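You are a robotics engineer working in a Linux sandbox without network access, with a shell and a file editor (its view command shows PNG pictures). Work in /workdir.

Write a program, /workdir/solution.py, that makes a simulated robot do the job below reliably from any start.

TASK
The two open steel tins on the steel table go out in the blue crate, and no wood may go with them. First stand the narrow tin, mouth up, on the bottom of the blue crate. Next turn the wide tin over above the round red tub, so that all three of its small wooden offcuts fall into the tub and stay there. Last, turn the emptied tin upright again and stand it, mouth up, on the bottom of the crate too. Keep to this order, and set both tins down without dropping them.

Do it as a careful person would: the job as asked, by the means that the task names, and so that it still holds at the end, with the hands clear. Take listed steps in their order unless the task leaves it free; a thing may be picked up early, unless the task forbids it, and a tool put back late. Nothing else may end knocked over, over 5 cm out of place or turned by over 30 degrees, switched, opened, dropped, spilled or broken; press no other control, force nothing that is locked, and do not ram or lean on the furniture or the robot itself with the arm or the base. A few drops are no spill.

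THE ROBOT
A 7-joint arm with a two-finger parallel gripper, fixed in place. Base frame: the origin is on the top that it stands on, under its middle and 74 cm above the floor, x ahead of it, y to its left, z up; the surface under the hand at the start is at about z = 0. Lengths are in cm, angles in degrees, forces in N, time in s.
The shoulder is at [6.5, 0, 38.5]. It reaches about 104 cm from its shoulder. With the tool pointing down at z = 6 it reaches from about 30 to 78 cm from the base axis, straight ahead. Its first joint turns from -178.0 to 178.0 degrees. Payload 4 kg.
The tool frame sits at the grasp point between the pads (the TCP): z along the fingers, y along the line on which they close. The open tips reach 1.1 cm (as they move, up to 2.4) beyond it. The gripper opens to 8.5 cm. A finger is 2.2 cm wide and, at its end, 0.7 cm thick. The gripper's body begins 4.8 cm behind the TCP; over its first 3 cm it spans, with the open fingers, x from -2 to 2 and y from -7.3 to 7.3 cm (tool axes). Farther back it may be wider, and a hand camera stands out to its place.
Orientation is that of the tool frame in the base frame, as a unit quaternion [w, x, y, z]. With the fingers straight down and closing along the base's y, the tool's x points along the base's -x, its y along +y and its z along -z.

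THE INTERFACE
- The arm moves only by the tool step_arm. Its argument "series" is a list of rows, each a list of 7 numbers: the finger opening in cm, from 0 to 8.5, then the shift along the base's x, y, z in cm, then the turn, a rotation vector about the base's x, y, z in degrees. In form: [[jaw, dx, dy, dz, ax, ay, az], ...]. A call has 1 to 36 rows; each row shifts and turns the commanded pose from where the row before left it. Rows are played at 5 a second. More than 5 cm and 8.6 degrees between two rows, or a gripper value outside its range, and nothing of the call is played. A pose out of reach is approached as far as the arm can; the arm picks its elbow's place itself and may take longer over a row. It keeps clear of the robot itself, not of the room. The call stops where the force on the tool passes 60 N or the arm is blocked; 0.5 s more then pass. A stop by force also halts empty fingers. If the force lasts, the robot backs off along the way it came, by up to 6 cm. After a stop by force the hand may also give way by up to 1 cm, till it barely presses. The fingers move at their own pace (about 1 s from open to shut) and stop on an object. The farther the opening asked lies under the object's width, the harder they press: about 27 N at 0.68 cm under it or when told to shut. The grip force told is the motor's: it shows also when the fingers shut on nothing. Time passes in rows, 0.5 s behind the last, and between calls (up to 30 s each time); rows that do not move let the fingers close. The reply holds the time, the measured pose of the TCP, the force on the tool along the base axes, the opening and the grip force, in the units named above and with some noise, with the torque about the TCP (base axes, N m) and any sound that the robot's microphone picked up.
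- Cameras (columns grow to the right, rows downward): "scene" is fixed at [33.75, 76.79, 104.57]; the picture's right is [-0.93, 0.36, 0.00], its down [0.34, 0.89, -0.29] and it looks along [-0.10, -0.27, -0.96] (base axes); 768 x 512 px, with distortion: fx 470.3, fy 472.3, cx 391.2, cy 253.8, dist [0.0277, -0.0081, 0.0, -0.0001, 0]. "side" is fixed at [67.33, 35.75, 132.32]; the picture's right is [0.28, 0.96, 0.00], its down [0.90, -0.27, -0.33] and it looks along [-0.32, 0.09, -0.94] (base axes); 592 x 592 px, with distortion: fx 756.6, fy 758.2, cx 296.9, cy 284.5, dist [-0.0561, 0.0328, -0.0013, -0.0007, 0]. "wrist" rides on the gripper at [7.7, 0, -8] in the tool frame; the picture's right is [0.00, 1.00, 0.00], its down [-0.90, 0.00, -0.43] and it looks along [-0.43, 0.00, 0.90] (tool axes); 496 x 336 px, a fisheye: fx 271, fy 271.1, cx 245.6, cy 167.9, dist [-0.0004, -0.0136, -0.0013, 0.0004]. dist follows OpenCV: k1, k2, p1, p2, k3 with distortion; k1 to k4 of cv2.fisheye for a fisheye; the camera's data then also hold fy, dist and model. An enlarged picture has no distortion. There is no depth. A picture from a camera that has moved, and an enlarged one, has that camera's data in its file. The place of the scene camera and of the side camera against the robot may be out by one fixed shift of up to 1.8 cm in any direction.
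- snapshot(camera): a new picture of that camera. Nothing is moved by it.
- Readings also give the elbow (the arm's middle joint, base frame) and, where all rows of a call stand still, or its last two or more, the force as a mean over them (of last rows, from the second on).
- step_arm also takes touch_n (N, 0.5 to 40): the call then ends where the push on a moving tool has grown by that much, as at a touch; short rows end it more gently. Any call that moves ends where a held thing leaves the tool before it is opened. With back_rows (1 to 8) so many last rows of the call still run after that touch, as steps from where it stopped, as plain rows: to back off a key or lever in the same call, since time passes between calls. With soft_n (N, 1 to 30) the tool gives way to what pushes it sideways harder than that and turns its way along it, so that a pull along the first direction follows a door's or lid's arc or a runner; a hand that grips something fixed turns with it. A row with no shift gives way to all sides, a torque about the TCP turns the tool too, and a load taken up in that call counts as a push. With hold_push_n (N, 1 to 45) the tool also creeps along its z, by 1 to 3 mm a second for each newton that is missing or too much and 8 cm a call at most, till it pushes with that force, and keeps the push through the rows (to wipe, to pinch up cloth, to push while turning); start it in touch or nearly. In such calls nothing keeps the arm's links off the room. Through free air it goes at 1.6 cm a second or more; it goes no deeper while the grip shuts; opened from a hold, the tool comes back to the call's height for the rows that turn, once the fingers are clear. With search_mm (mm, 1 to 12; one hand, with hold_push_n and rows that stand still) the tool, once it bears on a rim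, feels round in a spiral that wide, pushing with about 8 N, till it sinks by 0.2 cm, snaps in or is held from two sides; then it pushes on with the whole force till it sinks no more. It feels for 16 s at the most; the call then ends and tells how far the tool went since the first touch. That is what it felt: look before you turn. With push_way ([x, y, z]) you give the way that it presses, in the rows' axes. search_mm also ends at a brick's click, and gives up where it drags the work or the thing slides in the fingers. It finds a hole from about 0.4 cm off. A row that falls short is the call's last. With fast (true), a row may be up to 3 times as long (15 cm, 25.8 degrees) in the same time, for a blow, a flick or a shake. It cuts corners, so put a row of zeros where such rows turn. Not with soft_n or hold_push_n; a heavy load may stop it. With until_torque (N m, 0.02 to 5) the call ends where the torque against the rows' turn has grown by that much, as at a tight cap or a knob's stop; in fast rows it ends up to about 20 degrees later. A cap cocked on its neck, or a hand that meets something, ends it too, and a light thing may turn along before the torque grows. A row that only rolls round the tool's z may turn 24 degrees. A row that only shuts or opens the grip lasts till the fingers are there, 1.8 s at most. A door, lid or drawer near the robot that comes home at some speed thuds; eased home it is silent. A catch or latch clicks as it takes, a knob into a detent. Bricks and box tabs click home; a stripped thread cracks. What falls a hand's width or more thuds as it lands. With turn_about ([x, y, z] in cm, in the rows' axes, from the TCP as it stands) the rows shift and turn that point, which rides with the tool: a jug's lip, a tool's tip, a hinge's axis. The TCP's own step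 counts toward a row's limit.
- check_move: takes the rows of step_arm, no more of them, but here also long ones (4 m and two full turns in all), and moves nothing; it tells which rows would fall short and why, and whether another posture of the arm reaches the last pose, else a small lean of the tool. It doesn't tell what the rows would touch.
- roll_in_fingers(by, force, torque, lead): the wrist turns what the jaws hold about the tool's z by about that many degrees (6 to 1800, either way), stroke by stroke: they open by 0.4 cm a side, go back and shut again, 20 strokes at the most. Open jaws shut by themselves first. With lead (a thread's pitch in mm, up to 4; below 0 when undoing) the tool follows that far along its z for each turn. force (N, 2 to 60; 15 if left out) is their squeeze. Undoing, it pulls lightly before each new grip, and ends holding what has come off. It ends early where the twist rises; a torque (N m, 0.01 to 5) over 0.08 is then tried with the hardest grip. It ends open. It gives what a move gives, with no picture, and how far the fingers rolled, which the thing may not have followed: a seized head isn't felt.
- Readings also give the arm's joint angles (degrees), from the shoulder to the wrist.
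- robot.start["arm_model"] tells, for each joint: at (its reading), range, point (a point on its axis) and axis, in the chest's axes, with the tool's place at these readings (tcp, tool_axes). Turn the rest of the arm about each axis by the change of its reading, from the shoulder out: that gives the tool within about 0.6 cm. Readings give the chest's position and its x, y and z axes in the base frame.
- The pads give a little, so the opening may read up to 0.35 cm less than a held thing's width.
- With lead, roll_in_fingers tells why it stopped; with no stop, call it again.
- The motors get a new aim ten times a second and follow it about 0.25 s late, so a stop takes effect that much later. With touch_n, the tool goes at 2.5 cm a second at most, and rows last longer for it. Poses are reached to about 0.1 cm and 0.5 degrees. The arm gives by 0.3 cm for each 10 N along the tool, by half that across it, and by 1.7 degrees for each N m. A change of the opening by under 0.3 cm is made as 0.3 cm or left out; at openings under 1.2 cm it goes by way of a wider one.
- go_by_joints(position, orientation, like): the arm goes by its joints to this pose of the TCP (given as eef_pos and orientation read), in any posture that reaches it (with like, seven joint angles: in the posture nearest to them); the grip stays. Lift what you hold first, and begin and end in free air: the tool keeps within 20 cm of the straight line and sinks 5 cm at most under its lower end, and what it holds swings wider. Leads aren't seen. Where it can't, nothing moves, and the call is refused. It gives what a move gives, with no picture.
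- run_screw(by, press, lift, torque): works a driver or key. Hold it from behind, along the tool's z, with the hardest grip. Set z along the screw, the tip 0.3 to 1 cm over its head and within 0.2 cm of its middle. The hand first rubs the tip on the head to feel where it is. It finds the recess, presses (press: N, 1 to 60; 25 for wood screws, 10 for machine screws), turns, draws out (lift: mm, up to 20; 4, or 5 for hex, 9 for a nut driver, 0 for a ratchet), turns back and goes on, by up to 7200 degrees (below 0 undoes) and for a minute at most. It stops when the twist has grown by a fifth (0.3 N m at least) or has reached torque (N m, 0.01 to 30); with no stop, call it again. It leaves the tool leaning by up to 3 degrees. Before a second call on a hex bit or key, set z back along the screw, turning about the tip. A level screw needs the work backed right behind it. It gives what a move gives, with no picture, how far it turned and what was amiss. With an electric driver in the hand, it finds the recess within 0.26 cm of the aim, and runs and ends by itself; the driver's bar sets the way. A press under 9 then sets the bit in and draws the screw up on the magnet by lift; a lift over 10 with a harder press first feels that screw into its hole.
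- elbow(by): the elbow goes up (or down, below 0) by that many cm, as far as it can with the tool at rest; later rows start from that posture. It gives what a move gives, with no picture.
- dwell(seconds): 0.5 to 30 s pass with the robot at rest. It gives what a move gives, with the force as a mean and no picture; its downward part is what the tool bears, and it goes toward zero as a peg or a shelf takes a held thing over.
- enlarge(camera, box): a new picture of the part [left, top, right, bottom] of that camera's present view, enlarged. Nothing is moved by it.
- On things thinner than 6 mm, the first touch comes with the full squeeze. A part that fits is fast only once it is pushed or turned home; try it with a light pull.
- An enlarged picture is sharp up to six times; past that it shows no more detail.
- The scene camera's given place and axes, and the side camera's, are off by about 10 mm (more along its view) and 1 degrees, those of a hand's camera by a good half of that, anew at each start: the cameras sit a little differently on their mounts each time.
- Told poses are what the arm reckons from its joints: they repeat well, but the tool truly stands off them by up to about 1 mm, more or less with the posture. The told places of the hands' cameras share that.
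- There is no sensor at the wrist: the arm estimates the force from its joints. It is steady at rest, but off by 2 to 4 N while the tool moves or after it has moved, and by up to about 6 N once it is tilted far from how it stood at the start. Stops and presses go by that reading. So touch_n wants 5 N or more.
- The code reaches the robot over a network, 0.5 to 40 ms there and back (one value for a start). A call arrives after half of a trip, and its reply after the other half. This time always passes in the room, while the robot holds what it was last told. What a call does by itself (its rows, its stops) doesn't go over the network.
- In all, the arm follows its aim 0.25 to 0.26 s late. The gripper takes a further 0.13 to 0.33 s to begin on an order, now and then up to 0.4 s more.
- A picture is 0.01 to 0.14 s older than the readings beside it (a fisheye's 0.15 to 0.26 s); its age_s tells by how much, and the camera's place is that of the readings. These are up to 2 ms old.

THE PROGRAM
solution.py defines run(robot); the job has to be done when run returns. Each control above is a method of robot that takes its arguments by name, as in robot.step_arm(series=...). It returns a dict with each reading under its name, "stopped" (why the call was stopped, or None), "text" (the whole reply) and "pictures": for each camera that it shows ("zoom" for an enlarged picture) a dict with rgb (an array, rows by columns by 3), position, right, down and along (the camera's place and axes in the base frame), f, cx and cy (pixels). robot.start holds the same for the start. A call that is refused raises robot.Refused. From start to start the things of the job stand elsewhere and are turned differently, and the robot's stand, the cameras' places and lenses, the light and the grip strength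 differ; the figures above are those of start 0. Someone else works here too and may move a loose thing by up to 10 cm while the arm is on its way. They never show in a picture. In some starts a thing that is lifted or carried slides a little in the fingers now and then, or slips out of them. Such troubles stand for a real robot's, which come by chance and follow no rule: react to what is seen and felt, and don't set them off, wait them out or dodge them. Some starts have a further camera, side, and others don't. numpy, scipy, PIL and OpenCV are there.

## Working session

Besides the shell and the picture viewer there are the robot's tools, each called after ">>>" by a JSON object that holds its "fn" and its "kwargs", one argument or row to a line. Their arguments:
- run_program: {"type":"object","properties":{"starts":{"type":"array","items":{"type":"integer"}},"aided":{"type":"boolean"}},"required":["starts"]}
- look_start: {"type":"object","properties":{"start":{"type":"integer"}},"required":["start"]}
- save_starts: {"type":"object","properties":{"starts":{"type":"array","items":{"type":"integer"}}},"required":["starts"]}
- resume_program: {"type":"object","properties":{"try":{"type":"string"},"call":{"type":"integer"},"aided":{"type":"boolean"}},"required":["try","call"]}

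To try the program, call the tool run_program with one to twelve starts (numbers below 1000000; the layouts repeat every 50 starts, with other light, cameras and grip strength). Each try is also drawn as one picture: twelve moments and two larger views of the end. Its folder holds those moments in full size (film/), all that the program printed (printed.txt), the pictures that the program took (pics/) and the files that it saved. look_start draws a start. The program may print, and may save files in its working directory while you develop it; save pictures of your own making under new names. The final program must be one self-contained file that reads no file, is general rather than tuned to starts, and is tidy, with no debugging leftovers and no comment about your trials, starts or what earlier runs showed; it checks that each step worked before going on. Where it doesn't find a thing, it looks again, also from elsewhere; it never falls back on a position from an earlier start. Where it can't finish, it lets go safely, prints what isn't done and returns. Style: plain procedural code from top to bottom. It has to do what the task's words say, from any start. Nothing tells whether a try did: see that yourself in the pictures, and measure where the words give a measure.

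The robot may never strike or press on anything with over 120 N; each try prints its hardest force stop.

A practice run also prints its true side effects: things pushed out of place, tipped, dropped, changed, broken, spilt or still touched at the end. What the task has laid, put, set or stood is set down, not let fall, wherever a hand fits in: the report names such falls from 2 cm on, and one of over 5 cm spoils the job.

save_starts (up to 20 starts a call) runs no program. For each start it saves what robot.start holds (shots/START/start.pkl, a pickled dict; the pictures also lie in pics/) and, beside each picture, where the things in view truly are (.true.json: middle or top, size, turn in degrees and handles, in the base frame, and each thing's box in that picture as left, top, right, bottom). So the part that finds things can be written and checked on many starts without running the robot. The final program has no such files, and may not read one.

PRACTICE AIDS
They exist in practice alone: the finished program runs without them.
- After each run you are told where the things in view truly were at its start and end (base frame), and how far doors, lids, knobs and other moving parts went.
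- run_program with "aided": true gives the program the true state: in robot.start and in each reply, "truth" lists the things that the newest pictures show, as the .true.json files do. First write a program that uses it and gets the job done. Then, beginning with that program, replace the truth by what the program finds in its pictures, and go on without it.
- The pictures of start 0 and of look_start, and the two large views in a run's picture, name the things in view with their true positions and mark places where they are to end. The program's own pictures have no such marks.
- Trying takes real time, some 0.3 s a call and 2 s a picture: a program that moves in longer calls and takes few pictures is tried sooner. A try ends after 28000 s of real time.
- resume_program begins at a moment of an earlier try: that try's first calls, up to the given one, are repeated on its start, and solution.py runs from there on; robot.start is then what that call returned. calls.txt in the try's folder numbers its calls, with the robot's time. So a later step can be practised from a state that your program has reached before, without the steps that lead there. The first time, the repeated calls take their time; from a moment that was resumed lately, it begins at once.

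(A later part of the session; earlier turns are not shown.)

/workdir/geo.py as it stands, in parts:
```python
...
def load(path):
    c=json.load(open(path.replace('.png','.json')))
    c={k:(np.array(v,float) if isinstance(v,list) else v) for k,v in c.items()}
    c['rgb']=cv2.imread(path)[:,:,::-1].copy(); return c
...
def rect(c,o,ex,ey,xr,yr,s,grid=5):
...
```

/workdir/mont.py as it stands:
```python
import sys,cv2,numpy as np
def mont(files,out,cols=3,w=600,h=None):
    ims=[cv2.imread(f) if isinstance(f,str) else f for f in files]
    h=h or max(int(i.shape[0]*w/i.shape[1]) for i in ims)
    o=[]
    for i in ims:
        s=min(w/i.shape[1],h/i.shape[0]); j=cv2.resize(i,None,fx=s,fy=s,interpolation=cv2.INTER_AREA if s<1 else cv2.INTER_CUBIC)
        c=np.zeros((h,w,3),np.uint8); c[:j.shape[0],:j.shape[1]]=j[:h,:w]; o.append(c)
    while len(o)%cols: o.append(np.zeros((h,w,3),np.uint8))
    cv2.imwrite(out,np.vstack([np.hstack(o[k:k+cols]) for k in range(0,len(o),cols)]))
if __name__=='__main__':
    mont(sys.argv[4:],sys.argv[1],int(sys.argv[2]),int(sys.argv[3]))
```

View /workdir/pics/a.png

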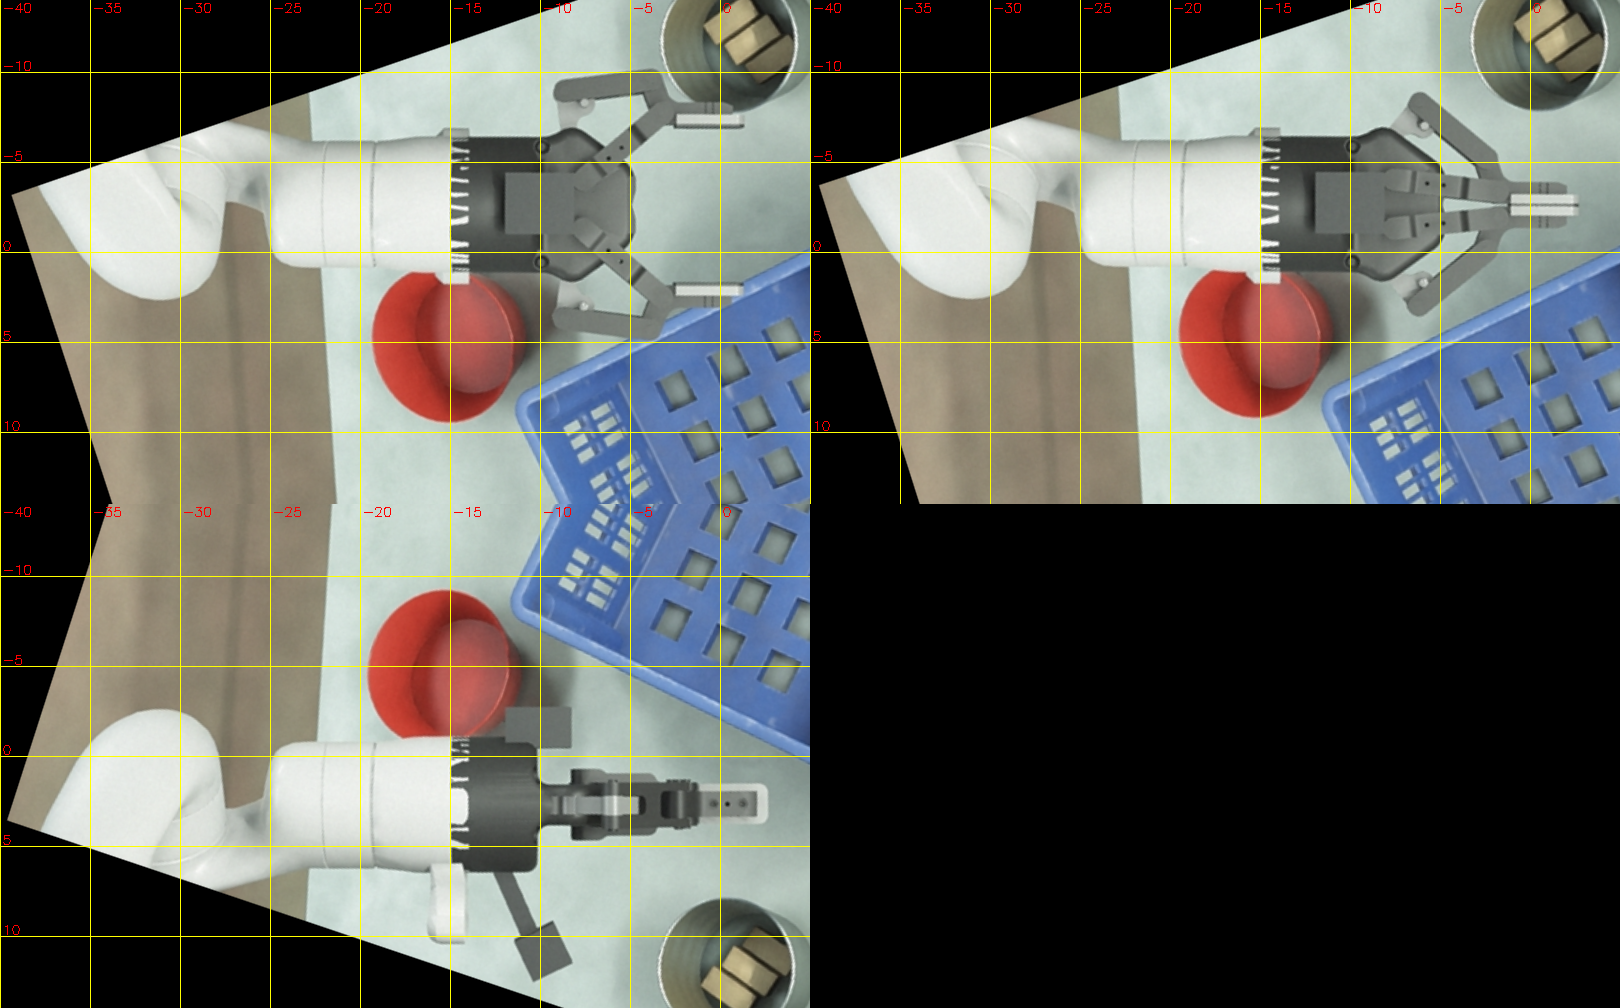

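```bash
cd /workdir; python3 - <<'E'
from geo import *
from mont import mont
import glob
for i in (0,14,16,17,29,31,39,5,11,12,38):
    T={}
    for f in glob.glob(f'shots/{i}/pics/*.true.json'):
        for t in json.load(open(f))['things']:
            if 'key' in t['name'] or 'switch' in t['name']: T[t['name']]=t.get('centre',t)
    if T: print(i,T)
s=pickle.load(open('shots/0/start.pkl','rb'))
ims=[cv2.imread(f'runs/006_start0/pics/{n}_wrist.png') for n in ('014','016')]
for i,c in ((14,'side'),(16,'side'),(29,'scene'),(31,'scene')):
    ims.append(pickle.load(open(f'shots/{i}/start.pkl','rb'))['pictures'][c]['rgb'][:,:,::-1])
mont(ims,'pics/a.png',3,600,480)
E
```

```text
17 {'lane A step key': [37.8, -10.2, 9.5], 'main switch': [42.8, -18.7, 10.0], 'lane B step key': [32.9, -15.2, 9.5], 'lane C step key': [27.9, -20.1, 9.5], 'mode switch': [32.0, -28.5, 9.9]}
29 {'main switch': [42.8, -18.7, 10.0], 'lane A step key': [37.8, -10.2, 9.5], 'lane B step key': [32.9, -15.2, 9.5], 'lane C step key': [27.9, -20.1, 9.5], 'mode switch': [32.0, -28.5, 9.9], 'lane D step key': [23.0, -25.1, 9.5], 'reset key': [25.6, -32.9, 9.5], 'side conveyor step key': [18.0, -30.0, 9.5]}
31 {'main switch': [42.8, -18.7, 10.0], 'lane A step key': [37.8, -10.2, 9.5], 'lane B step key': [32.9, -15.2, 9.5], 'lane C step key': [27.9, -20.1, 9.5], 'mode switch': [32.0, -28.5, 9.9]}
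39 {'lane A step key': [34.0, 19.5, 9.5], 'lane B step key': [34.0, 12.5, 9.5], 'main switch': [43.5, 17.0, 10.0]}
```

View /workdir/pics/a.png

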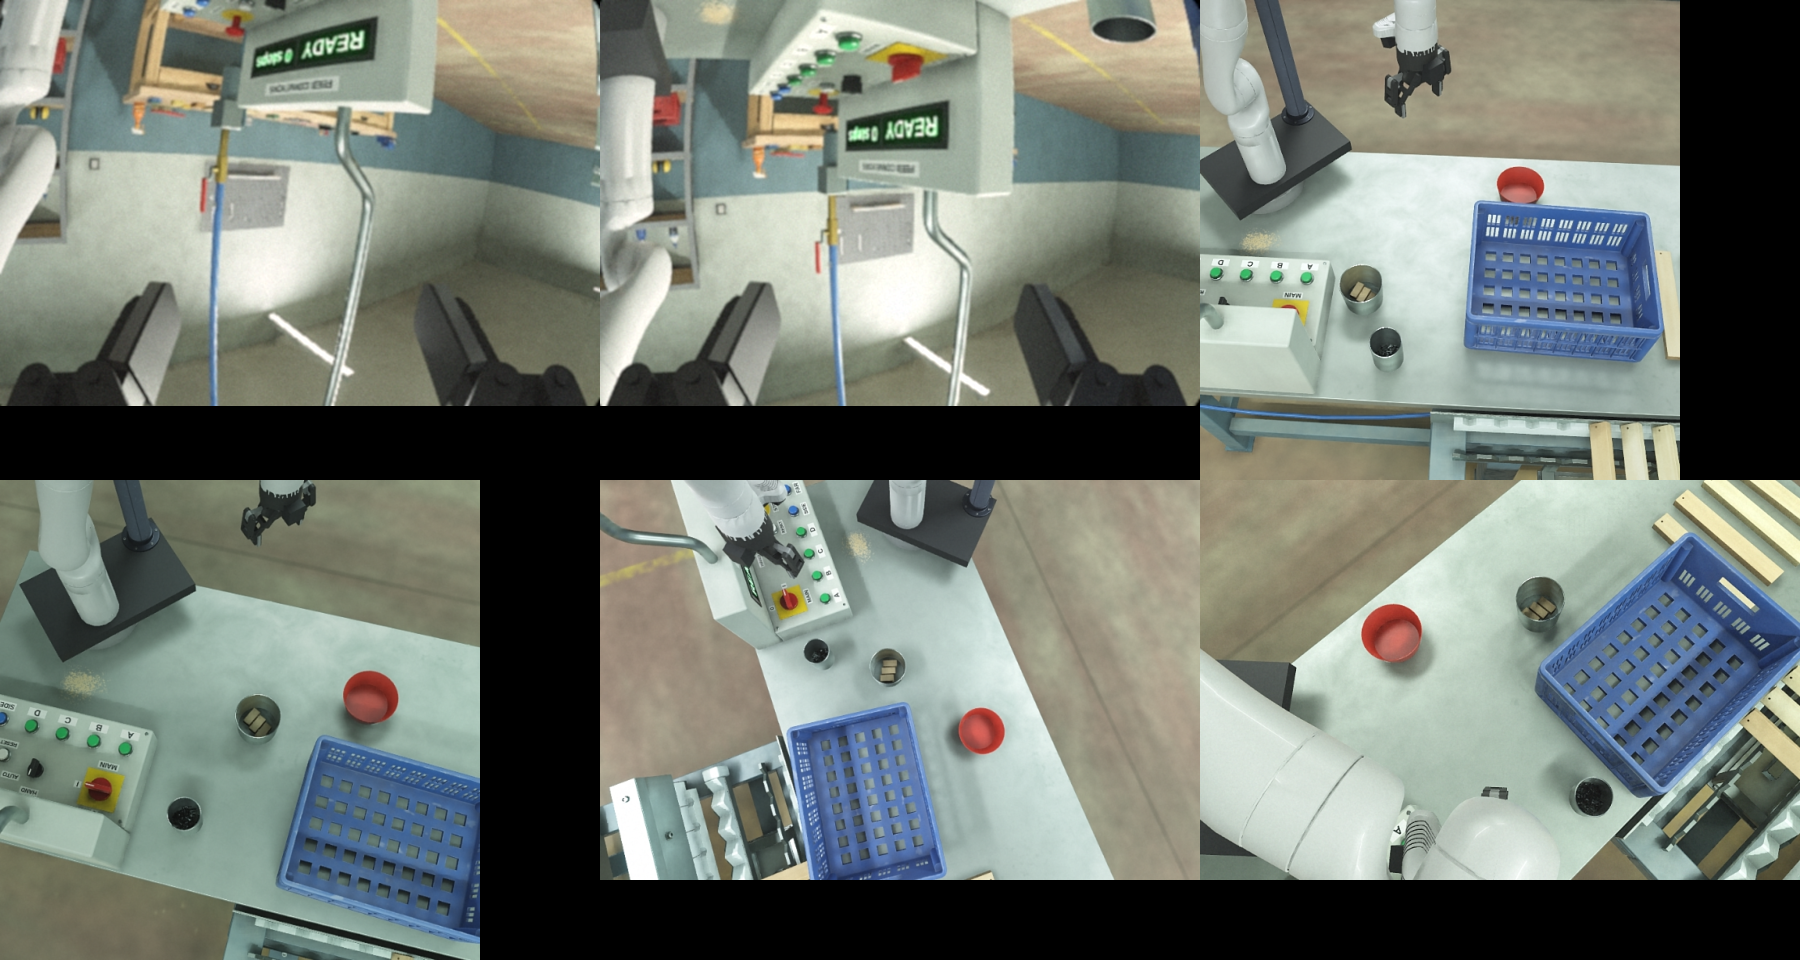

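```bash
cd /workdir; python3 - <<'E'
from geo import *
from mont import mont
s=pickle.load(open('shots/0/start.pkl','rb'))['pictures']
w1=load('runs/006_start0/pics/014_wrist.png'); w2=load('runs/006_start0/pics/016_wrist.png')
ims=[rect(s['scene'],[0,0,8],[1,0,0],[0,-1,0],(-20,70),(-35,35),7,10),
rect(s['side'],[0,0,8],[1,0,0],[0,-1,0],(-20,70),(-35,35),7,10),
rect(s['scene'],[0,24.5,0],[1,0,0],[0,0,-1],(0,90),(-60,10),7,10),
rect(w1,[0,24.5,0],[1,0,0],[0,0,-1],(0,90),(-60,10),7,10),
rect(w2,[0,24.5,0],[1,0,0],[0,0,-1],(0,90),(-60,10),7,10),
rect(w2,[50,0,0],[0,-1,0],[0,0,-1],(-40,50),(-60,10),7,10)]
mont(ims,'pics/a.png',3,630)
E
```

```text
(no output)
```

View /workdir/pics/a.png

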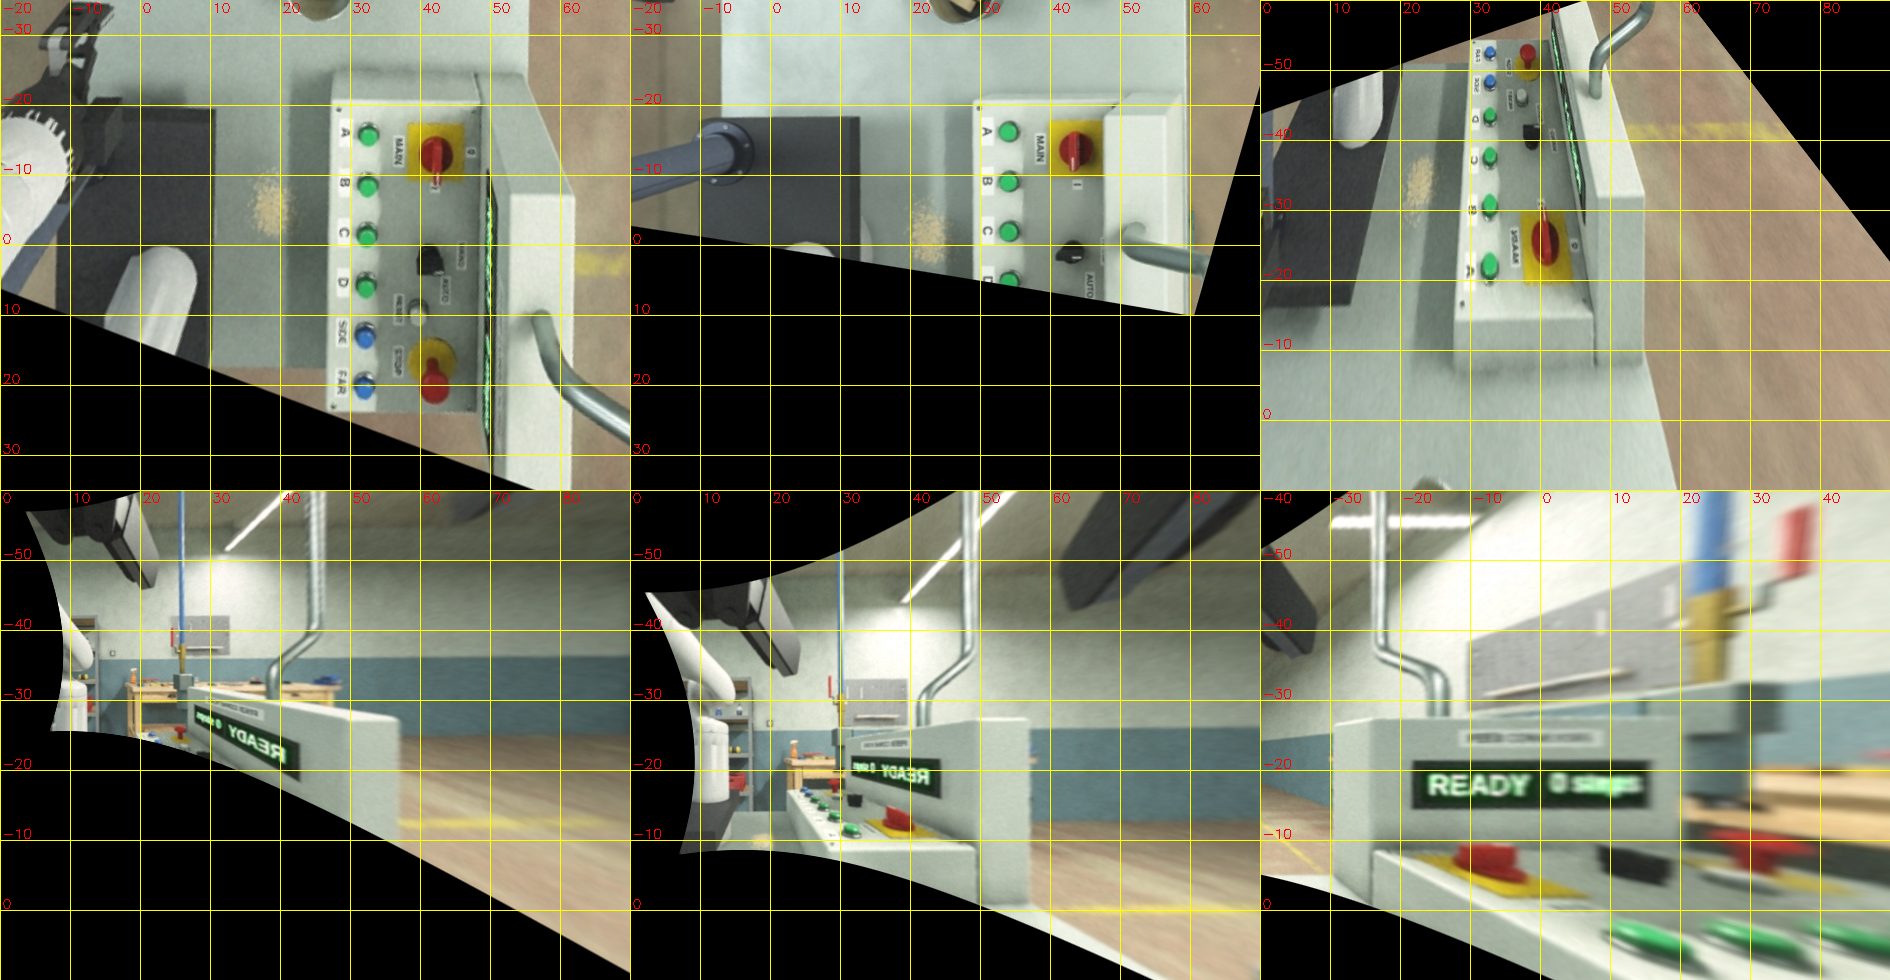

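```bash
cd /workdir; python3 - <<'E'
import pickle,numpy as np,glob
from scipy.spatial.transform import Rotation as Rot
np.set_printoptions(precision=3,suppress=True)
for i in (0,1,3,17,4):
    s=pickle.load(open(f'shots/{i}/start.pkl','rb')); m=s['arm_model']
    P=np.array(m['point']+[m['tcp']]);A=np.array(m['axis']);A/=np.linalg.norm(A,axis=1)[:,None];T=np.array(m['tool_axes']).T
    for j in range(7):
        R=Rot.from_rotvec(A[j]*np.radians(-m['at'][j])).as_matrix()
        P[j+1:]=(P[j+1:]-P[j])@R.T+P[j]; A[j+1:]=A[j+1:]@R.T; T=R@T
    print(i,m['at'],s['chest position'],m['range'])
    if i<2: print(np.hstack([P[:7],A]),P[7],'\n',T)
from geo import *
s=pickle.load(open('shots/0/start.pkl','rb'))['pictures']
w1=load('runs/006_start0/pics/014_wrist.png'); w2=load('runs/006_start0/pics/016_wrist.png')
def ray(c,uv):
    uv=np.array([[uv]],float); K=np.array([[c['f'],0,c['cx']],[0,c['fy'],c['cy']],[0,0,1]])
    n=(cv2.fisheye.undistortPoints(uv,K,c['dist']) if c['model']=='fisheye' else cv2.undistortPoints(uv,K,c['dist']))[0,0]
    return n[0]*c['right']+n[1]*c['down']+c['along']
k=496/600
for c,uv,z in((w1,(343*k,110*k),27),(w2,(330*k,190*k),27),(s['scene'],(168,75),27)):
    d=ray(c,uv); print(c['position']+d*(z-c['position'][2])/d[2])
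for c,uv in((w1,(365*k,200*k)),(w2,(365*k,270*k)),(w1,(335*k,400*k))):
    d=ray(c,uv); print(c['position'],d,[c['position']+d*(y-c['position'][1])/d[1] for y in (2,8)])
d=ray(s['scene'],(70,33)); print([s['scene']['position']+d*(y-76.79)/d[1] for y in (-2,4)])
E
```

```text
0 [84.85, 20.43, -2.97, 82.26, 1.1, 77.42, 92.14] [-0.0, -0.02, 38.5] [[-175.0, 175.0], [-126.0, 126.0], [-175.0, 175.0], [2.0, 145.0], [-175.0, 175.0], [-117.0, 117.0], [-175.0, 175.0]]
[[  6.      0.    -12.83    0.      0.      1.   ]
 [  5.999  -0.542   0.      0.      1.      0.   ]
 [  6.     -1.175  21.044  -0.      0.     -1.   ]
 [  6.001  -0.535  42.076   0.      1.      0.   ]
 [  5.994   0.103  62.919   0.     -0.     -1.   ]
 [  6.001   0.118  73.515  -0.      1.     -0.   ]
 [  5.998   0.137  90.255   0.     -0.     -1.   ]] [  6.      0.148 104.465] 
 [[-1.  0. -0.]
 [-0. -1.  0.]
 [-0.  0.  1.]]
1 [-0.92, 26.25, -39.86, 73.4, 16.46, 85.98, 143.06] [-0.0, -0.01, 38.47] [[-175.0, 175.0], [-126.0, 126.0], [-175.0, 175.0], [2.0, 145.0], [-175.0, 175.0], [-117.0, 117.0], [-175.0, 175.0]]
[[  6.      0.    -12.83    0.      0.      1.   ]
 [  5.999  -0.54   -0.      0.      1.      0.   ]
 [  5.995  -1.17   21.038   0.     -0.     -1.   ]
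 [  5.994  -0.54   42.079  -0.      1.     -0.   ]
 [  5.995   0.102  62.927   0.     -0.     -1.   ]
 [  5.993   0.114  73.516  -0.      1.     -0.   ]
 [  5.994   0.138  90.266  -0.      0.     -1.   ]] [  5.99    0.145 104.466] 
 [[-1.  0.  0.]
 [-0. -1. -0.]
 [ 0. -0.  1.]]
3 [-21.61, 26.21, -51.06, 94.59, 21.51, 69.65, 145.78] [0.0, -0.01, 38.49] [[-175.0, 175.0], [-126.0, 126.0], [-175.0, 175.0], [2.0, 145.0], [-175.0, 175.0], [-117.0, 117.0], [-175.0, 175.0]]
17 [27.04, 31.32, 47.66, 84.41, -23.48, 74.6, -157.3] [0.02, 0.01, 38.48] [[-175.0, 175.0], [-126.0, 126.0], [-175.0, 175.0], [2.0, 145.0], [-175.0, 175.0], [-117.0, 117.0], [-175.0, 175.0]]
4 [-0.93, 14.72, 32.5, 91.65, -8.08, 75.99, -145.43] [-0.01, -0.02, 38.48] [[-175.0, 175.0], [-126.0, 126.0], [-175.0, 175.0], [2.0, 145.0], [-175.0, 175.0], [-117.0, 117.0], [-175.0, 175.0]]
[60.532  3.401 27.   ]
[46.122 19.297 27.   ]
[52.702  5.841 27.   ]
[14.6  47.86 34.28] [ 0.794 -0.626  0.151] [array([72.789,  2.   , 45.347]), array([65.176,  8.   , 43.899])]
[18.65 52.52 22.59] [ 0.714 -0.677  0.348] [array([71.924,  2.   , 48.582]), array([65.597,  8.   , 45.495])]
[14.6  47.86 34.28] [ 0.714 -0.523  0.843] [array([ 77.185,   2.   , 108.174]), array([68.997,  8.   , 98.506])]
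[array([65.053, -2.   , 34.412]), array([62.669,  4.   , 39.755])]
```

```bash
cd /workdir; cat > solution.py <<'E'
import numpy as np, time, pickle
from scipy.spatial.transform import Rotation as Rot
UP=np.array([0,0,1.]); S=np.array([6,0,38.5]); L1,L2,L3=42.08,31.44,30.95
def turn(axis,a):
    return Rot.from_rotvec(np.multiply.outer(np.asarray(a,float),np.asarray(axis,float)),degrees=True).as_matrix()
def ik(p,R,flip):
    w=p-L3*R[:,2]-S; d=np.linalg.norm(w)
    q1=np.degrees(np.arctan2(w[1],w[0])); q4=np.degrees(np.arccos(np.clip((d*d-L1*L1-L2*L2)/(2*L1*L2),-1,1)))
    q2=np.degrees(np.arctan2(np.hypot(w[0],w[1]),w[2])-np.arctan2(L2*np.sin(np.radians(q4)),L1+L2*np.cos(np.radians(q4))))
    M=(turn(UP,q1)@turn([0,1,0],q2+q4)).T@R@turn(UP,180)
    q6=flip*np.degrees(np.arccos(M[2,2])); q5=-np.degrees(np.arctan2(flip*M[1,2],flip*M[0,2])); q7=-np.degrees(np.arctan2(flip*M[2,1],-flip*M[2,0]))
    return np.array([q1,q2,0,q4,q5,q6,q7])
def pose(r):
    w,x,y,z=r['orientation']
    return np.array(r['eef_pos'],float),Rot.from_quat([x,y,z,w]).as_matrix()
def quat(R):
    x,y,z,w=Rot.from_matrix(R).as_quat(); return [w,x,y,z]
def lean(az,al):
    h=np.array([np.cos(np.radians(az)),np.sin(np.radians(az)),0]); a=np.radians(al)
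    z=-(np.sin(a)*h+np.cos(a)*UP); x=-(np.cos(a)*h-np.sin(a)*UP)
    return np.column_stack([x,np.cross(z,x),z])
def show(tag,r,p=None):
    print(tag,r['time_s'],r['stopped'],r['eef_pos'],None if p is None else np.round(np.array(r['eef_pos'])-p,2),r['joint angles'],'F',r['ft_force'],r['ft_torque'],'o',r['opening'],r['grasp_force'],[l for l in r['text'].split('\n') if 'sound' in l or 'heard' in l])
def path(robot,r,poses,jaw,step=3,ang=6,**k):
    p0,R0=pose(r); rows=[]
    for p,R in poses:
        d=p-p0; v=Rot.from_matrix(R@R0.T).as_rotvec(degrees=True); n=int(max(np.linalg.norm(d)/step,np.linalg.norm(v)/ang))+1
        rows+=[[jaw,*(d/n),*(v/n)]]*n; p0,R0=p,R
    for i in range(0,len(rows),36):
        r=robot.step_arm(series=rows[i:i+36],**k); show('rows',r,p0)
    return r
def joints(robot,p,R,flip):
    q=ik(p,R,flip); print('like',q.round(1)); t=time.time()
    r=robot.go_by_joints(position=list(p),orientation=quat(R),like=list(q)); show('joints %.1fs'%(time.time()-t),r,p); return r
def tell(robot,cam='wrist'):
    s=robot.snapshot(camera=cam)
    print('   ',[(t['name'][:8],t['centre'],t.get('tilt')) for t in s['truth'] if 'offcut' in t['name']])
def run(robot):
    r=robot.start
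    W=np.array([26.7,39.6,0]);T=np.array([1.6,62.1,0])
    AL=40; R=lean(-160,AL); side=1
    p=W+side*4.85*R[:,1]+[0,0,7.5+0.0]
    r=joints(robot,p+[0,0,28],R,1)
    r=path(robot,r,[(p+[0,0,8],R)],3.0); tell(robot)
    r=path(robot,r,[(p,R)],3.0,step=1,touch_n=8); tell(robot)
    r=robot.step_arm(series=[[0,0,0,0,0,0,0]]*2); show('shut',r); tell(robot)
    r=path(robot,r,[(p+[0,0,15],R)],0,step=2); tell(robot)
    show('dwell',robot.dwell(seconds=1))
    Rg=R.copy()
    e1=-R[:,2]*[1,1,0]; e1/=np.linalg.norm(e1); e2=side*R[:,1]
    poses=[]
    az=-150
    for th in list(range(0,151,5)):
        psi=np.radians(np.interp(th,[0,60,110,150],[80,80,35,25])); u=np.cos(psi)*e1+np.sin(psi)*e2
        A=turn(np.cross(u,UP),th)
        b=A@(-Rg[:,2]); A=turn(UP,az-np.degrees(np.arctan2(b[1],b[0])))@A
        lip=A@(-5*u-4.85*e2); way=A@(-u*np.cos(np.radians(th))+UP*np.sin(np.radians(th))); 
        z=6.8+7.5*max(0,np.cos(np.radians(th))); z=max(z,7.5+lip[2]+31*(A@Rg[:,2])[2])
        poses.append((T-2.5*way+[0,0,z]-lip,A@Rg))
        print(th,poses[-1][0].round(1),round(z,1),ik(*poses[-1],1).round(0)) if th%30==0 else 0
    r=joints(robot,poses[0][0]+[0,0,8],poses[0][1],1); tell(robot)
    r=path(robot,r,poses[:19],0); tell(robot)
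    for k in (21,23,25,27,31):
        r=path(robot,r,poses[k-(2 if k<31 else 4):k],0,ang=3); tell(robot)
    robot.enlarge(camera='scene',box=[400,170,620,330])
    r=path(robot,r,[(a+[0,0,4],b) for a,b in poses[::-1]],0); tell(robot); tell(robot,'side')
E
```

```text
(no output)
```

>>> {"fn": "run_program", "kwargs": {
  "starts": [0],
  "aided": true
}}

```text
start 0: the program crashed; ended at 22 s after 11 calls; force stops 0; side effects: scrap tin is still touched; picture: runs/007_start0/film.png
truly, at the start (base frame, cm): screw tin middle [49.9, 43.4, 4.5], turned 12.0 degrees; good crate top [34.8, 75.0, 1.2], turned -116.0 degrees; offcut tin middle [26.7, 39.6, 3.8], turned 148.0 degrees; red kit tub middle [1.6, 62.1, 2.5], turned -158.0 degrees; beech offcut middle [28.2, 41.1, 1.1], turned 148.0 degrees; beech offcut middle [26.7, 39.6, 1.1], turned 148.0 degrees; beech offcut middle [25.2, 38.1, 1.1], turned 148.0 degrees
truly, at the end (base frame, cm): screw tin middle [49.9, 43.4, 4.5], turned 12.0 degrees; good crate top [34.8, 75.0, 1.2], turned -116.0 degrees; offcut tin middle [27.3, 39.4, 18.6], turned 142.0 degrees; red kit tub middle [1.6, 62.1, 2.5], turned -158.0 degrees; beech offcut middle [29.1, 40.7, 15.9], turned 144.0 degrees; beech offcut middle [27.4, 39.3, 15.9], turned 141.0 degrees; beech offcut middle [25.8, 38.0, 15.9], turned 140.0 degrees; lane A step key middle [34.0, 19.5, 9.5], slid to -0.0 (shut 0.0, open 0.5); lane B step key middle [34.0, 12.5, 9.5], slid to -0.0 (shut 0.0, open 0.5); main switch middle [43.5, 17.0, 10.0], turned to 90.0 degrees (shut 0.0, open 90.0); lane C step key middle [34.0, 5.5, 9.5], slid to -0.0 (shut 0.0, open 0.5); mode switch middle [42.8, 2.5, 9.9], turned to 0.0 degrees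 (shut 0.0, open 60.0); lane D step key middle [34.0, -1.5, 9.5], slid to -0.0 (shut 0.0, open 0.5); blue crate middle [34.8, 75.0, 8.5], turned -116.0 degrees; reset key middle [41.4, -5.2, 9.5], slid to -0.0 (shut 0.0, open 0.5)
truly, parts that move: lane A step key slides from 0 (shut) to 5 (open) mm: -0 at the start, -0 to -0 on the way, -0 at the end; main switch turns from 0 (shut) to 90 (open) degrees: 90 at the start, 90 to 90 on the way, 90 at the end; lane B step key slides from 0 (shut) to 5 (open) mm: -0 at the start, -0 to -0 on the way, -0 at the end; lane C step key slides from 0 (shut) to 5 (open) mm: -0 at the start, -0 to -0 on the way, -0 at the end; mode switch turns from 0 (shut) to 60 (open) degrees: 0 at the start, 0 to 0 on the way, 0 at the end; lane D step key slides from 0 (shut) to 5 (open) mm: -0 at the start, -0 to -0 on the way, -0 at the end; reset key slides from 0 (shut) to 5 (open) mm: -0 at the start, -0 to -0 on the way, -0 at the end; side conveyor step key slides from 0 (shut) to 5 (open) mm: -0 at the start, -0 to -0 on the way, -0 at the end
 [79.3, 40.6, -4.4, 137.2, 113.5, 41.9, -175.2] F [-0.6, -1.5, 0.4] [0.27, -0.11, 0.31] o 3.0 0.1 []
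    [('offcut t', [26.7, 39.6, 3.8], 0), ('beech of', [28.2, 41.1, 1.1], 0), ('beech of', [26.7, 39.6, 1.1], 0), ('beech of', [25.2, 38.1, 1.1], 0)]
rows 16.3 None [28.31, 35.05, 7.46] [-0.05  0.01 -0.04] [58.2, 63.1, -32.1, 134.9, 119.9, 70.8, -175.4] F [0.0, -0.2, 3.0] [0.03, 0.18, 0.2] o 3.0 0.0 []
    [('offcut t', [26.7, 39.6, 3.8], 0), ('beech of', [28.2, 41.1, 1.1], 0), ('beech of', [26.7, 39.6, 1.1], 0), ('beech of', [25.2, 38.1, 1.1], 0)]
shut 17.9 None [28.32, 35.08, 7.5] None [58.0, 63.0, -32.1, 135.0, 120.2, 70.8, -175.7] F [0.2, 0.9, 3.9] [0.14, 0.21, 0.08] o 0.76 27.3 []
    [('offcut t', [27.3, 39.5, 3.8], 0), ('beech of', [29.0, 40.8, 1.1], 0), ('beech of', [27.3, 39.5, 1.1], 0), ('beech of', [25.6, 38.2, 1.1], 0)]
rows 20.0 None [28.33, 35.04, 22.51] [-0.03 -0.    0.01] [51.4, 33.8, -41.6, 134.3, 94.4, 56.8, -148.4] F [-0.8, -0.3, -1.5] [-0.02, -0.17, 0.11] o 0.72 26.8 []
    [('offcut t', [27.4, 39.4, 18.6], 3), ('beech of', [29.2, 40.7, 15.9], 3), ('beech of', [27.5, 39.3, 15.9], 3), ('beech of', [25.8, 38.1, 15.9], 3)]
dwell 21.5 None [28.3, 35.02, 22.49] None [51.4, 33.8, -41.6, 134.3, 94.5, 56.8, -148.6] F [-0.8, 0.0, -1.3] [-0.03, -0.14, 0.13] o 0.72 26.6 []
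0 [ 6.6 50.9 14.3] 14.3 [ 112.   48.    0.  108.   70.   43. -143.]
30 [11.  56.4 18.2] 13.3 [107.  47.   0. 101.  70.  46. -89.]
60 [ 8.9 60.9 19. ] 10.6 [114.  58.   0.  92.  80.  62. -69.]
90 [ 4.3 64.8 15.7] 6.8 [118.  69.   0.  77.  79.  70. -23.]
120 [-0.4 65.9 13.4] 6.8 [123.  86.   0.  58.  84.  88.   8.]
150 [-2.9 65.6 19. ] 15.5 [123.  99.   0.  42. 102. 109.  28.]
like [ 112.1   38.1    0.   106.5   59.7   47.5 -128.9]
Traceback (most recent call last):
  File "solution.py", line 61, in run
    r=joints(robot,poses[0][0]+[0,0,8],poses[0][1],1); tell(robot)
  File "solution.py", line 34, in joints
    r=robot.go_by_joints(position=list(p),orientation=quat(R),like=list(q)); show('joints %.1fs'%(time.time()-t),r,p); return r
Refused: it found no way there; nothing moved
```

```bash
cd /workdir; head -5 runs/007_start0/printed.txt; python3 mont.py pics/a.png 3 500 $(ls runs/007_start0/pics/*.png | grep -v 000_) $(ls runs/007_start0/film/* | tail -1)
```

```text
like [  82.6    7.     0.   125.    57.    42.9 -104.4]
joints 12.3s 10.6 None [28.31, 35.01, 35.53] [-0.05 -0.03  0.03] [87.7, 6.9, 5.7, 125.0, 56.1, 42.4, -103.2] F [-0.5, 0.0, 0.5] [-0.05, -0.11, 0.14] o 8.52 0.1 []
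rows 12.6 None [28.43, 35.08, 15.52] [0.07 0.04 0.02] [79.3, 40.6, -4.4, 137.2, 113.5, 41.9, -175.2] F [-0.6, -1.5, 0.4] [0.27, -0.11, 0.31] o 3.0 0.1 []
    [('offcut t', [26.7, 39.6, 3.8], 0), ('beech of', [28.2, 41.1, 1.1], 0), ('beech of', [26.7, 39.6, 1.1], 0), ('beech of', [25.2, 38.1, 1.1], 0)]
rows 16.3 None [28.31, 35.05, 7.46] [-0.05  0.01 -0.04] [58.2, 63.1, -32.1, 134.9, 119.9, 70.8, -175.4] F [0.0, -0.2, 3.0] [0.03, 0.18, 0.2] o 3.0 0.0 []
```

View /workdir/pics/a.png

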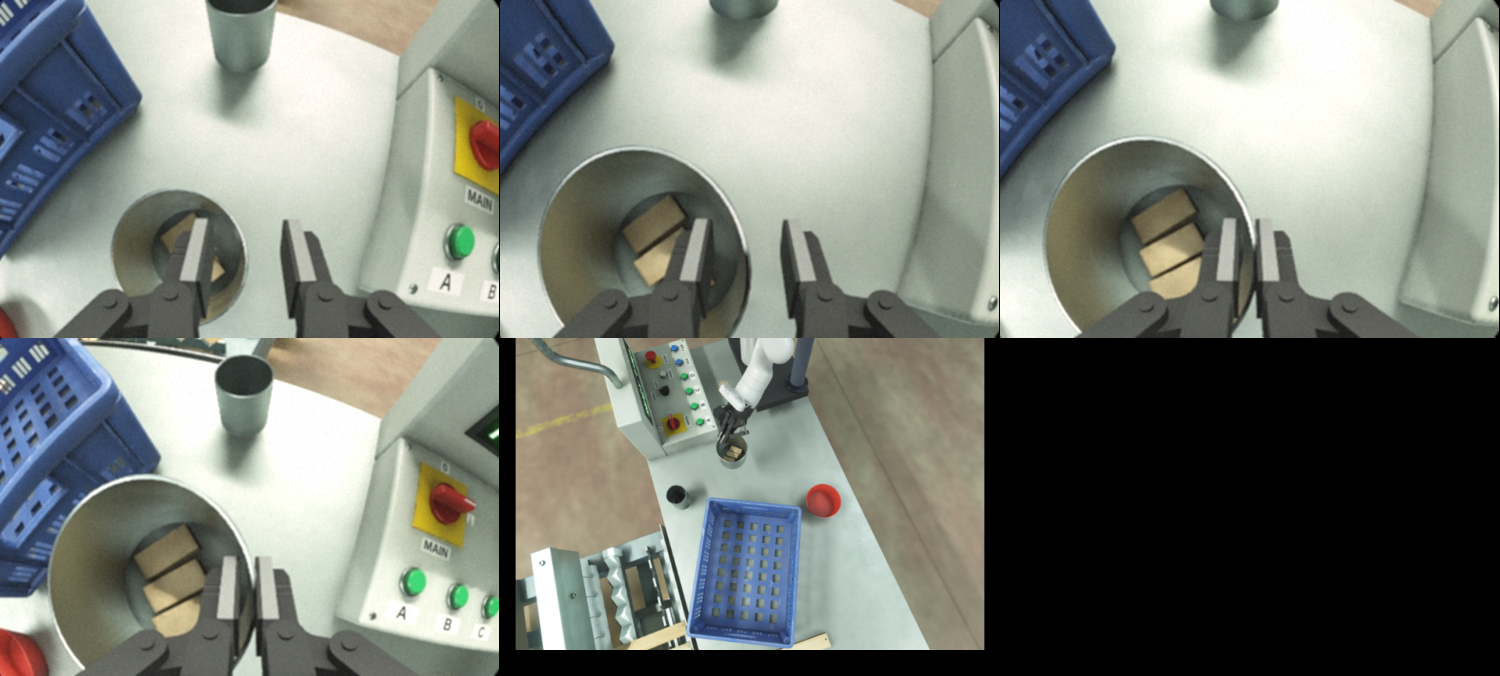

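```bash
cd /workdir; python3 - <<'E'
s=open('solution.py').read()
i=s.index('def run(robot)')
s=s[:i]+'''def run(robot):
    r=robot.start
    W=np.array([70.5,26.3,0]);T=np.array([62.2,-5.8,0])
    p0,R0=pose(r)
    r=path(robot,r,[(p0,turn(UP,-np.sign(r['joint angles'][6])*-k*30)@R0) for k in range(1,5)],8.5,ang=8)
    AL=40; R=lean(-110,AL); side=SIDE
    e1=-R[:,2]*[1,1,0]; e1/=np.linalg.norm(e1); e2=side*R[:,1]
    p=W+4.8*e2+0.7*e1+[0,0,7.5+0.0]
    r=path(robot,r,[(p+[0,0,23],R)],3.0); print(ik(*pose(r),1).round())
    r=path(robot,r,[(p+[0,0,8],R)],3.0); tell(robot); print(ik(*pose(r),1).round())
    r=path(robot,r,[(p,R)],3.0,step=1,touch_n=8)
    r=robot.step_arm(series=[[0,0,0,0,0,0,0]]*2); show('shut',r); tell(robot)
    r=path(robot,r,[(p+[0,0,15],R)],0,step=2); tell(robot)
    Rg=R.copy()
    poses=[]
    az=-125
    for th in list(range(0,151,5)):
        psi=np.radians(np.interp(th,[0,60,110,150],[80,80,35,25])); u=np.cos(psi)*e1+np.sin(psi)*e2
        A=turn(np.cross(u,UP),th)
        b=A@(-Rg[:,2]); A=turn(UP,az-np.degrees(np.arctan2(b[1],b[0])))@A
        lip=A@(-5*u-4.8*e2-.7*e1); way=A@(-u*np.cos(np.radians(th))+UP*np.sin(np.radians(th))); 
        z=6.8+7.5*max(0,np.cos(np.radians(th))); z=max(z,7.5+lip[2]+31*(A@Rg[:,2])[2],4+lip[2]-(A@Rg@[8,0,-10])[2])
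        poses.append((T-2.5*way+[0,0,z]-lip,A@Rg))
        print(th,poses[-1][0].round(1),round(z,1),ik(*poses[-1],1).round(0)) if th%30==0 else 0
    r=path(robot,r,[(poses[0][0]+[0,0,8],poses[0][1])],0)
    r=path(robot,r,poses[:19],0); tell(robot)
    for k in (21,23,25,27,31):
        r=path(robot,r,poses[k-(2 if k<31 else 4):k],0,ang=3); print((k-1)*5); tell(robot)
    r=path(robot,r,[(a+[0,0,4],b) for a,b in poses[::-1]],0); tell(robot); tell(robot,'side')
SIDE=1
'''
open('solution.py','w').write(s)
E
```

```text
(no output)
```

>>> {"fn": "run_program", "kwargs": {
  "starts": [3],
  "aided": true
}}

```text
start 3: the program ran to its end; ended at 28 s after 29 calls; force stops 0; side effects: none; picture: runs/008_start3/film.png
truly, at the start (base frame, cm): screw tin middle [65.4, 40.8, 4.5], turned 145.0 degrees; good crate top [39.0, 42.0, 1.2], turned 0.0 degrees; offcut tin middle [70.5, 26.3, 3.8], turned -61.0 degrees; red kit tub middle [62.2, -5.8, 2.5], turned 121.0 degrees; beech offcut middle [68.4, 25.7, 1.1], turned -60.0 degrees; beech offcut middle [70.5, 26.3, 1.1], turned -60.0 degrees; beech offcut middle [72.6, 26.9, 1.1], turned -60.0 degrees; blue crate middle [39.0, 42.0, 8.5], turned 0.0 degrees
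truly, at the end (base frame, cm): screw tin middle [65.4, 40.8, 4.5], turned 145.0 degrees; good crate top [39.0, 42.0, 1.2], turned 0.0 degrees; offcut tin middle [70.5, 26.3, 3.8], turned -61.0 degrees; red kit tub middle [62.2, -5.8, 2.5], turned 121.0 degrees; beech offcut middle [68.4, 25.7, 1.1], turned -60.0 degrees; beech offcut middle [70.5, 26.3, 1.1], turned -60.0 degrees; beech offcut middle [72.6, 26.9, 1.1], turned -60.0 degrees
 [0.29, -0.06, -0.15] o 0.0 29.2 []
    [('offcut t', [70.5, 26.3, 3.8], 0), ('beech of', [68.4, 25.7, 1.1], 0), ('beech of', [70.5, 26.3, 1.1], 0), ('beech of', [72.6, 26.9, 1.1], 0)]
rows 18.4 None [62.31, -2.7, 15.69] [0.59 0.02 0.19] [-68.4, 126.0, -112.9, 96.2, 79.7, 59.1, 175.2] F [0.5, -1.6, -0.3] [0.37, -0.25, 0.45] o 0.0 29.0 []
rows 19.1 None [62.19, -2.68, 15.77] [0.47 0.04 0.27] [-68.7, 126.1, -112.8, 96.7, 79.9, 58.9, 175.4] F [0.2, -1.5, -0.5] [0.33, -0.33, 0.37] o 0.0 29.0 []
100
    [('offcut t', [70.5, 26.3, 3.8], 0), ('beech of', [68.4, 25.7, 1.1], 0), ('beech of', [70.5, 26.3, 1.1], 0), ('beech of', [72.6, 26.9, 1.1], 0)]
rows 19.8 None [62.07, -2.55, 15.79] [2.07 0.47 1.17] [-68.8, 126.0, -112.5, 97.4, 80.5, 58.6, 175.0] F [1.0, -1.8, -1.1] [0.35, -0.26, 0.44] o 0.0 28.4 []
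110
    [('offcut t', [70.5, 26.3, 3.8], 0), ('beech of', [68.4, 25.7, 1.1], 0), ('beech of', [70.5, 26.3, 1.1], 0), ('beech of', [72.6, 26.9, 1.1], 0)]
rows 20.6 None [61.91, -2.49, 15.84] [3.1  1.19 1.97] [-69.1, 126.2, -112.4, 97.9, 80.8, 58.4, 175.2] F [1.3, -1.7, -0.6] [0.26, -0.12, 0.47] o 0.0 28.9 []
120
    [('offcut t', [70.5, 26.3, 3.8], 0), ('beech of', [68.4, 25.7, 1.1], 0), ('beech of', [70.5, 26.3, 1.1], 0), ('beech of', [72.6, 26.9, 1.1], 0)]
rows 21.3 None [61.82, -2.45, 15.93] [4.   1.84 3.  ] [-69.5, 126.5, -112.1, 98.8, 81.6, 57.8, 174.7] F [1.6, -1.1, -0.8] [0.26, -0.19, 0.44] o 0.0 29.6 []
130
    [('offcut t', [70.5, 26.3, 3.8], 0), ('beech of', [68.4, 25.7, 1.1], 0), ('beech of', [70.5, 26.3, 1.1], 0), ('beech of', [72.6, 26.9, 1.1], 0)]
rows 22.0 None [61.71, -2.43, 15.93] [ 5.27  2.72 -3.11] [-70.0, 126.2, -111.3, 99.1, 81.3, 57.0, 175.2] F [1.4, -1.2, -0.9] [0.25, -0.22, 0.46] o 0.0 28.7 []
150
    [('offcut t', [70.5, 26.3, 3.8], 0), ('beech of', [68.4, 25.7, 1.1], 0), ('beech of', [70.5, 26.3, 1.1], 0), ('beech of', [72.6, 26.9, 1.1], 0)]
rows 22.7 None [61.59, -2.35, 16.18] [-9.44 12.08 -2.12] [-70.9, 126.1, -110.2, 100.0, 81.1, 55.4, 175.1] F [1.6, -0.8, -0.7] [0.22, -0.2, 0.47] o 0.0 29.0 []
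rows 27.8 None [63.94, -12.68, 11.62] [-7.09  1.75 -6.68] [-67.7, 96.3, -90.2, 93.0, 83.1, 52.8, 78.7] F [0.1, -0.2, 1.3] [0.02, -0.07, 0.1] o 0.0 29.2 []
    [('offcut t', [70.5, 26.3, 3.8], 0), ('beech of', [68.4, 25.7, 1.1], 0), ('beech of', [70.5, 26.3, 1.1], 0), ('beech of', [72.6, 26.9, 1.1], 0)]
    [('offcut t', [70.5, 26.3, 3.8], 0), ('beech of', [68.4, 25.7, 1.1], 0), ('beech of', [70.5, 26.3, 1.1], 0), ('beech of', [72.6, 26.9, 1.1], 0)]
```

```bash
cd /workdir; grep -v "offcut t" runs/008_start3/printed.txt | head -18 | cut -c1-150
```

```text
rows 2.8 None [46.61, 9.75, 34.76] [-0.04  0.02 -0.02] [-23.8, 73.9, -120.4, 94.9, 69.3, 117.3, 175.3] F [0.3, -0.5, -0.7] [0.19, 0.09, -0.2] o 8.53 0
rows 4.0 None [46.6, 9.77, 34.76] [-28.17 -14.23   4.26] [-23.8, 73.9, -120.3, 94.8, 69.2, 117.3, 175.3] F [0.2, -0.2, -1.1] [0.12, 0.12, -0.21] o 2.9
[  14.   18.    0.   96.    0.   66. -118.]
rows 4.7 None [46.56, 9.93, 34.56] [-28.21 -14.07  19.06] [-23.6, 73.9, -120.2, 95.5, 69.6, 117.0, 175.3] F [0.1, -0.4, -0.2] [0.13, 0.12, -0.2] o 2.9
[  14.   18.    0.   97.    0.   65. -118.]
rows 5.4 None [46.58, 10.04, 34.46] [-28.19 -13.96  26.96] [-23.4, 74.0, -120.1, 95.5, 69.7, 117.0, 175.7] F [0.4, 0.2, 0.1] [0.05, 0.13, -0.18] o 2.9
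rows 6.1 None [46.58, 10.06, 34.36] [-28.19 -13.94  26.86] [-23.1, 74.4, -120.6, 96.0, 70.3, 117.4, 175.1] F [-0.4, 0.4, 0.2] [0.06, 0.0, -0.24] o 2.9
shut 7.6 None [46.6, 10.09, 34.35] None [-23.1, 74.4, -120.6, 96.0, 70.3, 117.5, 175.5] F [-0.1, -0.1, 0.0] [0.1, 0.02, -0.24] o 0.0 28.9 []
rows 8.3 None [46.59, 10.09, 34.35] [-28.18 -13.91  11.85] [-23.1, 74.4, -120.6, 96.0, 70.3, 117.5, 175.5] F [0.0, -0.2, -0.2] [0.13, 0.05, -0.25] o 0
0 [ 71.  -14.4  14.3] 14.3 [-30.  63.   0.  66. -49.  58. 114.]
30 [73.1 -7.7 18.2] 13.3 [-25.  59.   0.  71. -55.  57. 159.]
60 [69.5 -4.5 19.1] 10.6 [ -29.   60.    0.   84.  -77.   64. -144.]
90 [63.7 -2.7 16.1] 6.8 [-32.  63.   0.  96. -84.  68. -83.]
120 [58.8 -3.7 13.9] 6.8 [-39.  77.   0.  94. -85.  86. -36.]
150 [56.4 -5.1 19. ] 15.2 [-40.  89.   0.  86. -87. 112. -18.]
rows 9.1 None [46.61, 10.1, 34.26] [-24.42  24.53  11.96] [-23.1, 74.4, -120.6, 96.6, 70.6, 117.3, 175.6] F [0.3, 0.0, 0.3] [0.09, 0.09, -0.22] o 0.0 
rows 9.8 None [46.54, 10.1, 34.2] [-17.15  12.82  18.15] [-23.1, 74.4, -120.5, 96.7, 70.5, 117.2, 175.5] F [0.2, -0.4, 0.4] [0.16, 0.05, -0.18] o 0.0 
rows 10.7 None [46.35, 10.78, 34.39] [-17.34  13.5   18.34] [-21.9, 73.9, -121.1, 99.0, 72.0, 117.4, 175.1] F [-0.7, -1.7, -0.2] [0.29, -0.06, -0.15] 
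```

```bash
cd /workdir; sed -i 's/\*-k\*30/*k*30/; s/^SIDE=1/SIDE=-1/' solution.py; sed -i "s/def show(tag,r,p=None):/def show(tag,r,p=None):\n    print(tag,r['time_s'],r['stopped'],None if p is None else np.round(np.array(r['eef_pos'])-p,1),np.round(r['joint angles']),'ik',ik(*pose(r),1).round(),r['opening'],r['text'][r['text'].find('chest axes')+60:][-80:]); return/" solution.py; sed -i "s/for t in s\['truth'\] if 'offcut' in t\['name'\]\])/for t in s['truth'] if 'offcut' in t['name']], file=open('log.txt','a'))/" solution.py
```

```text
(no output)
```

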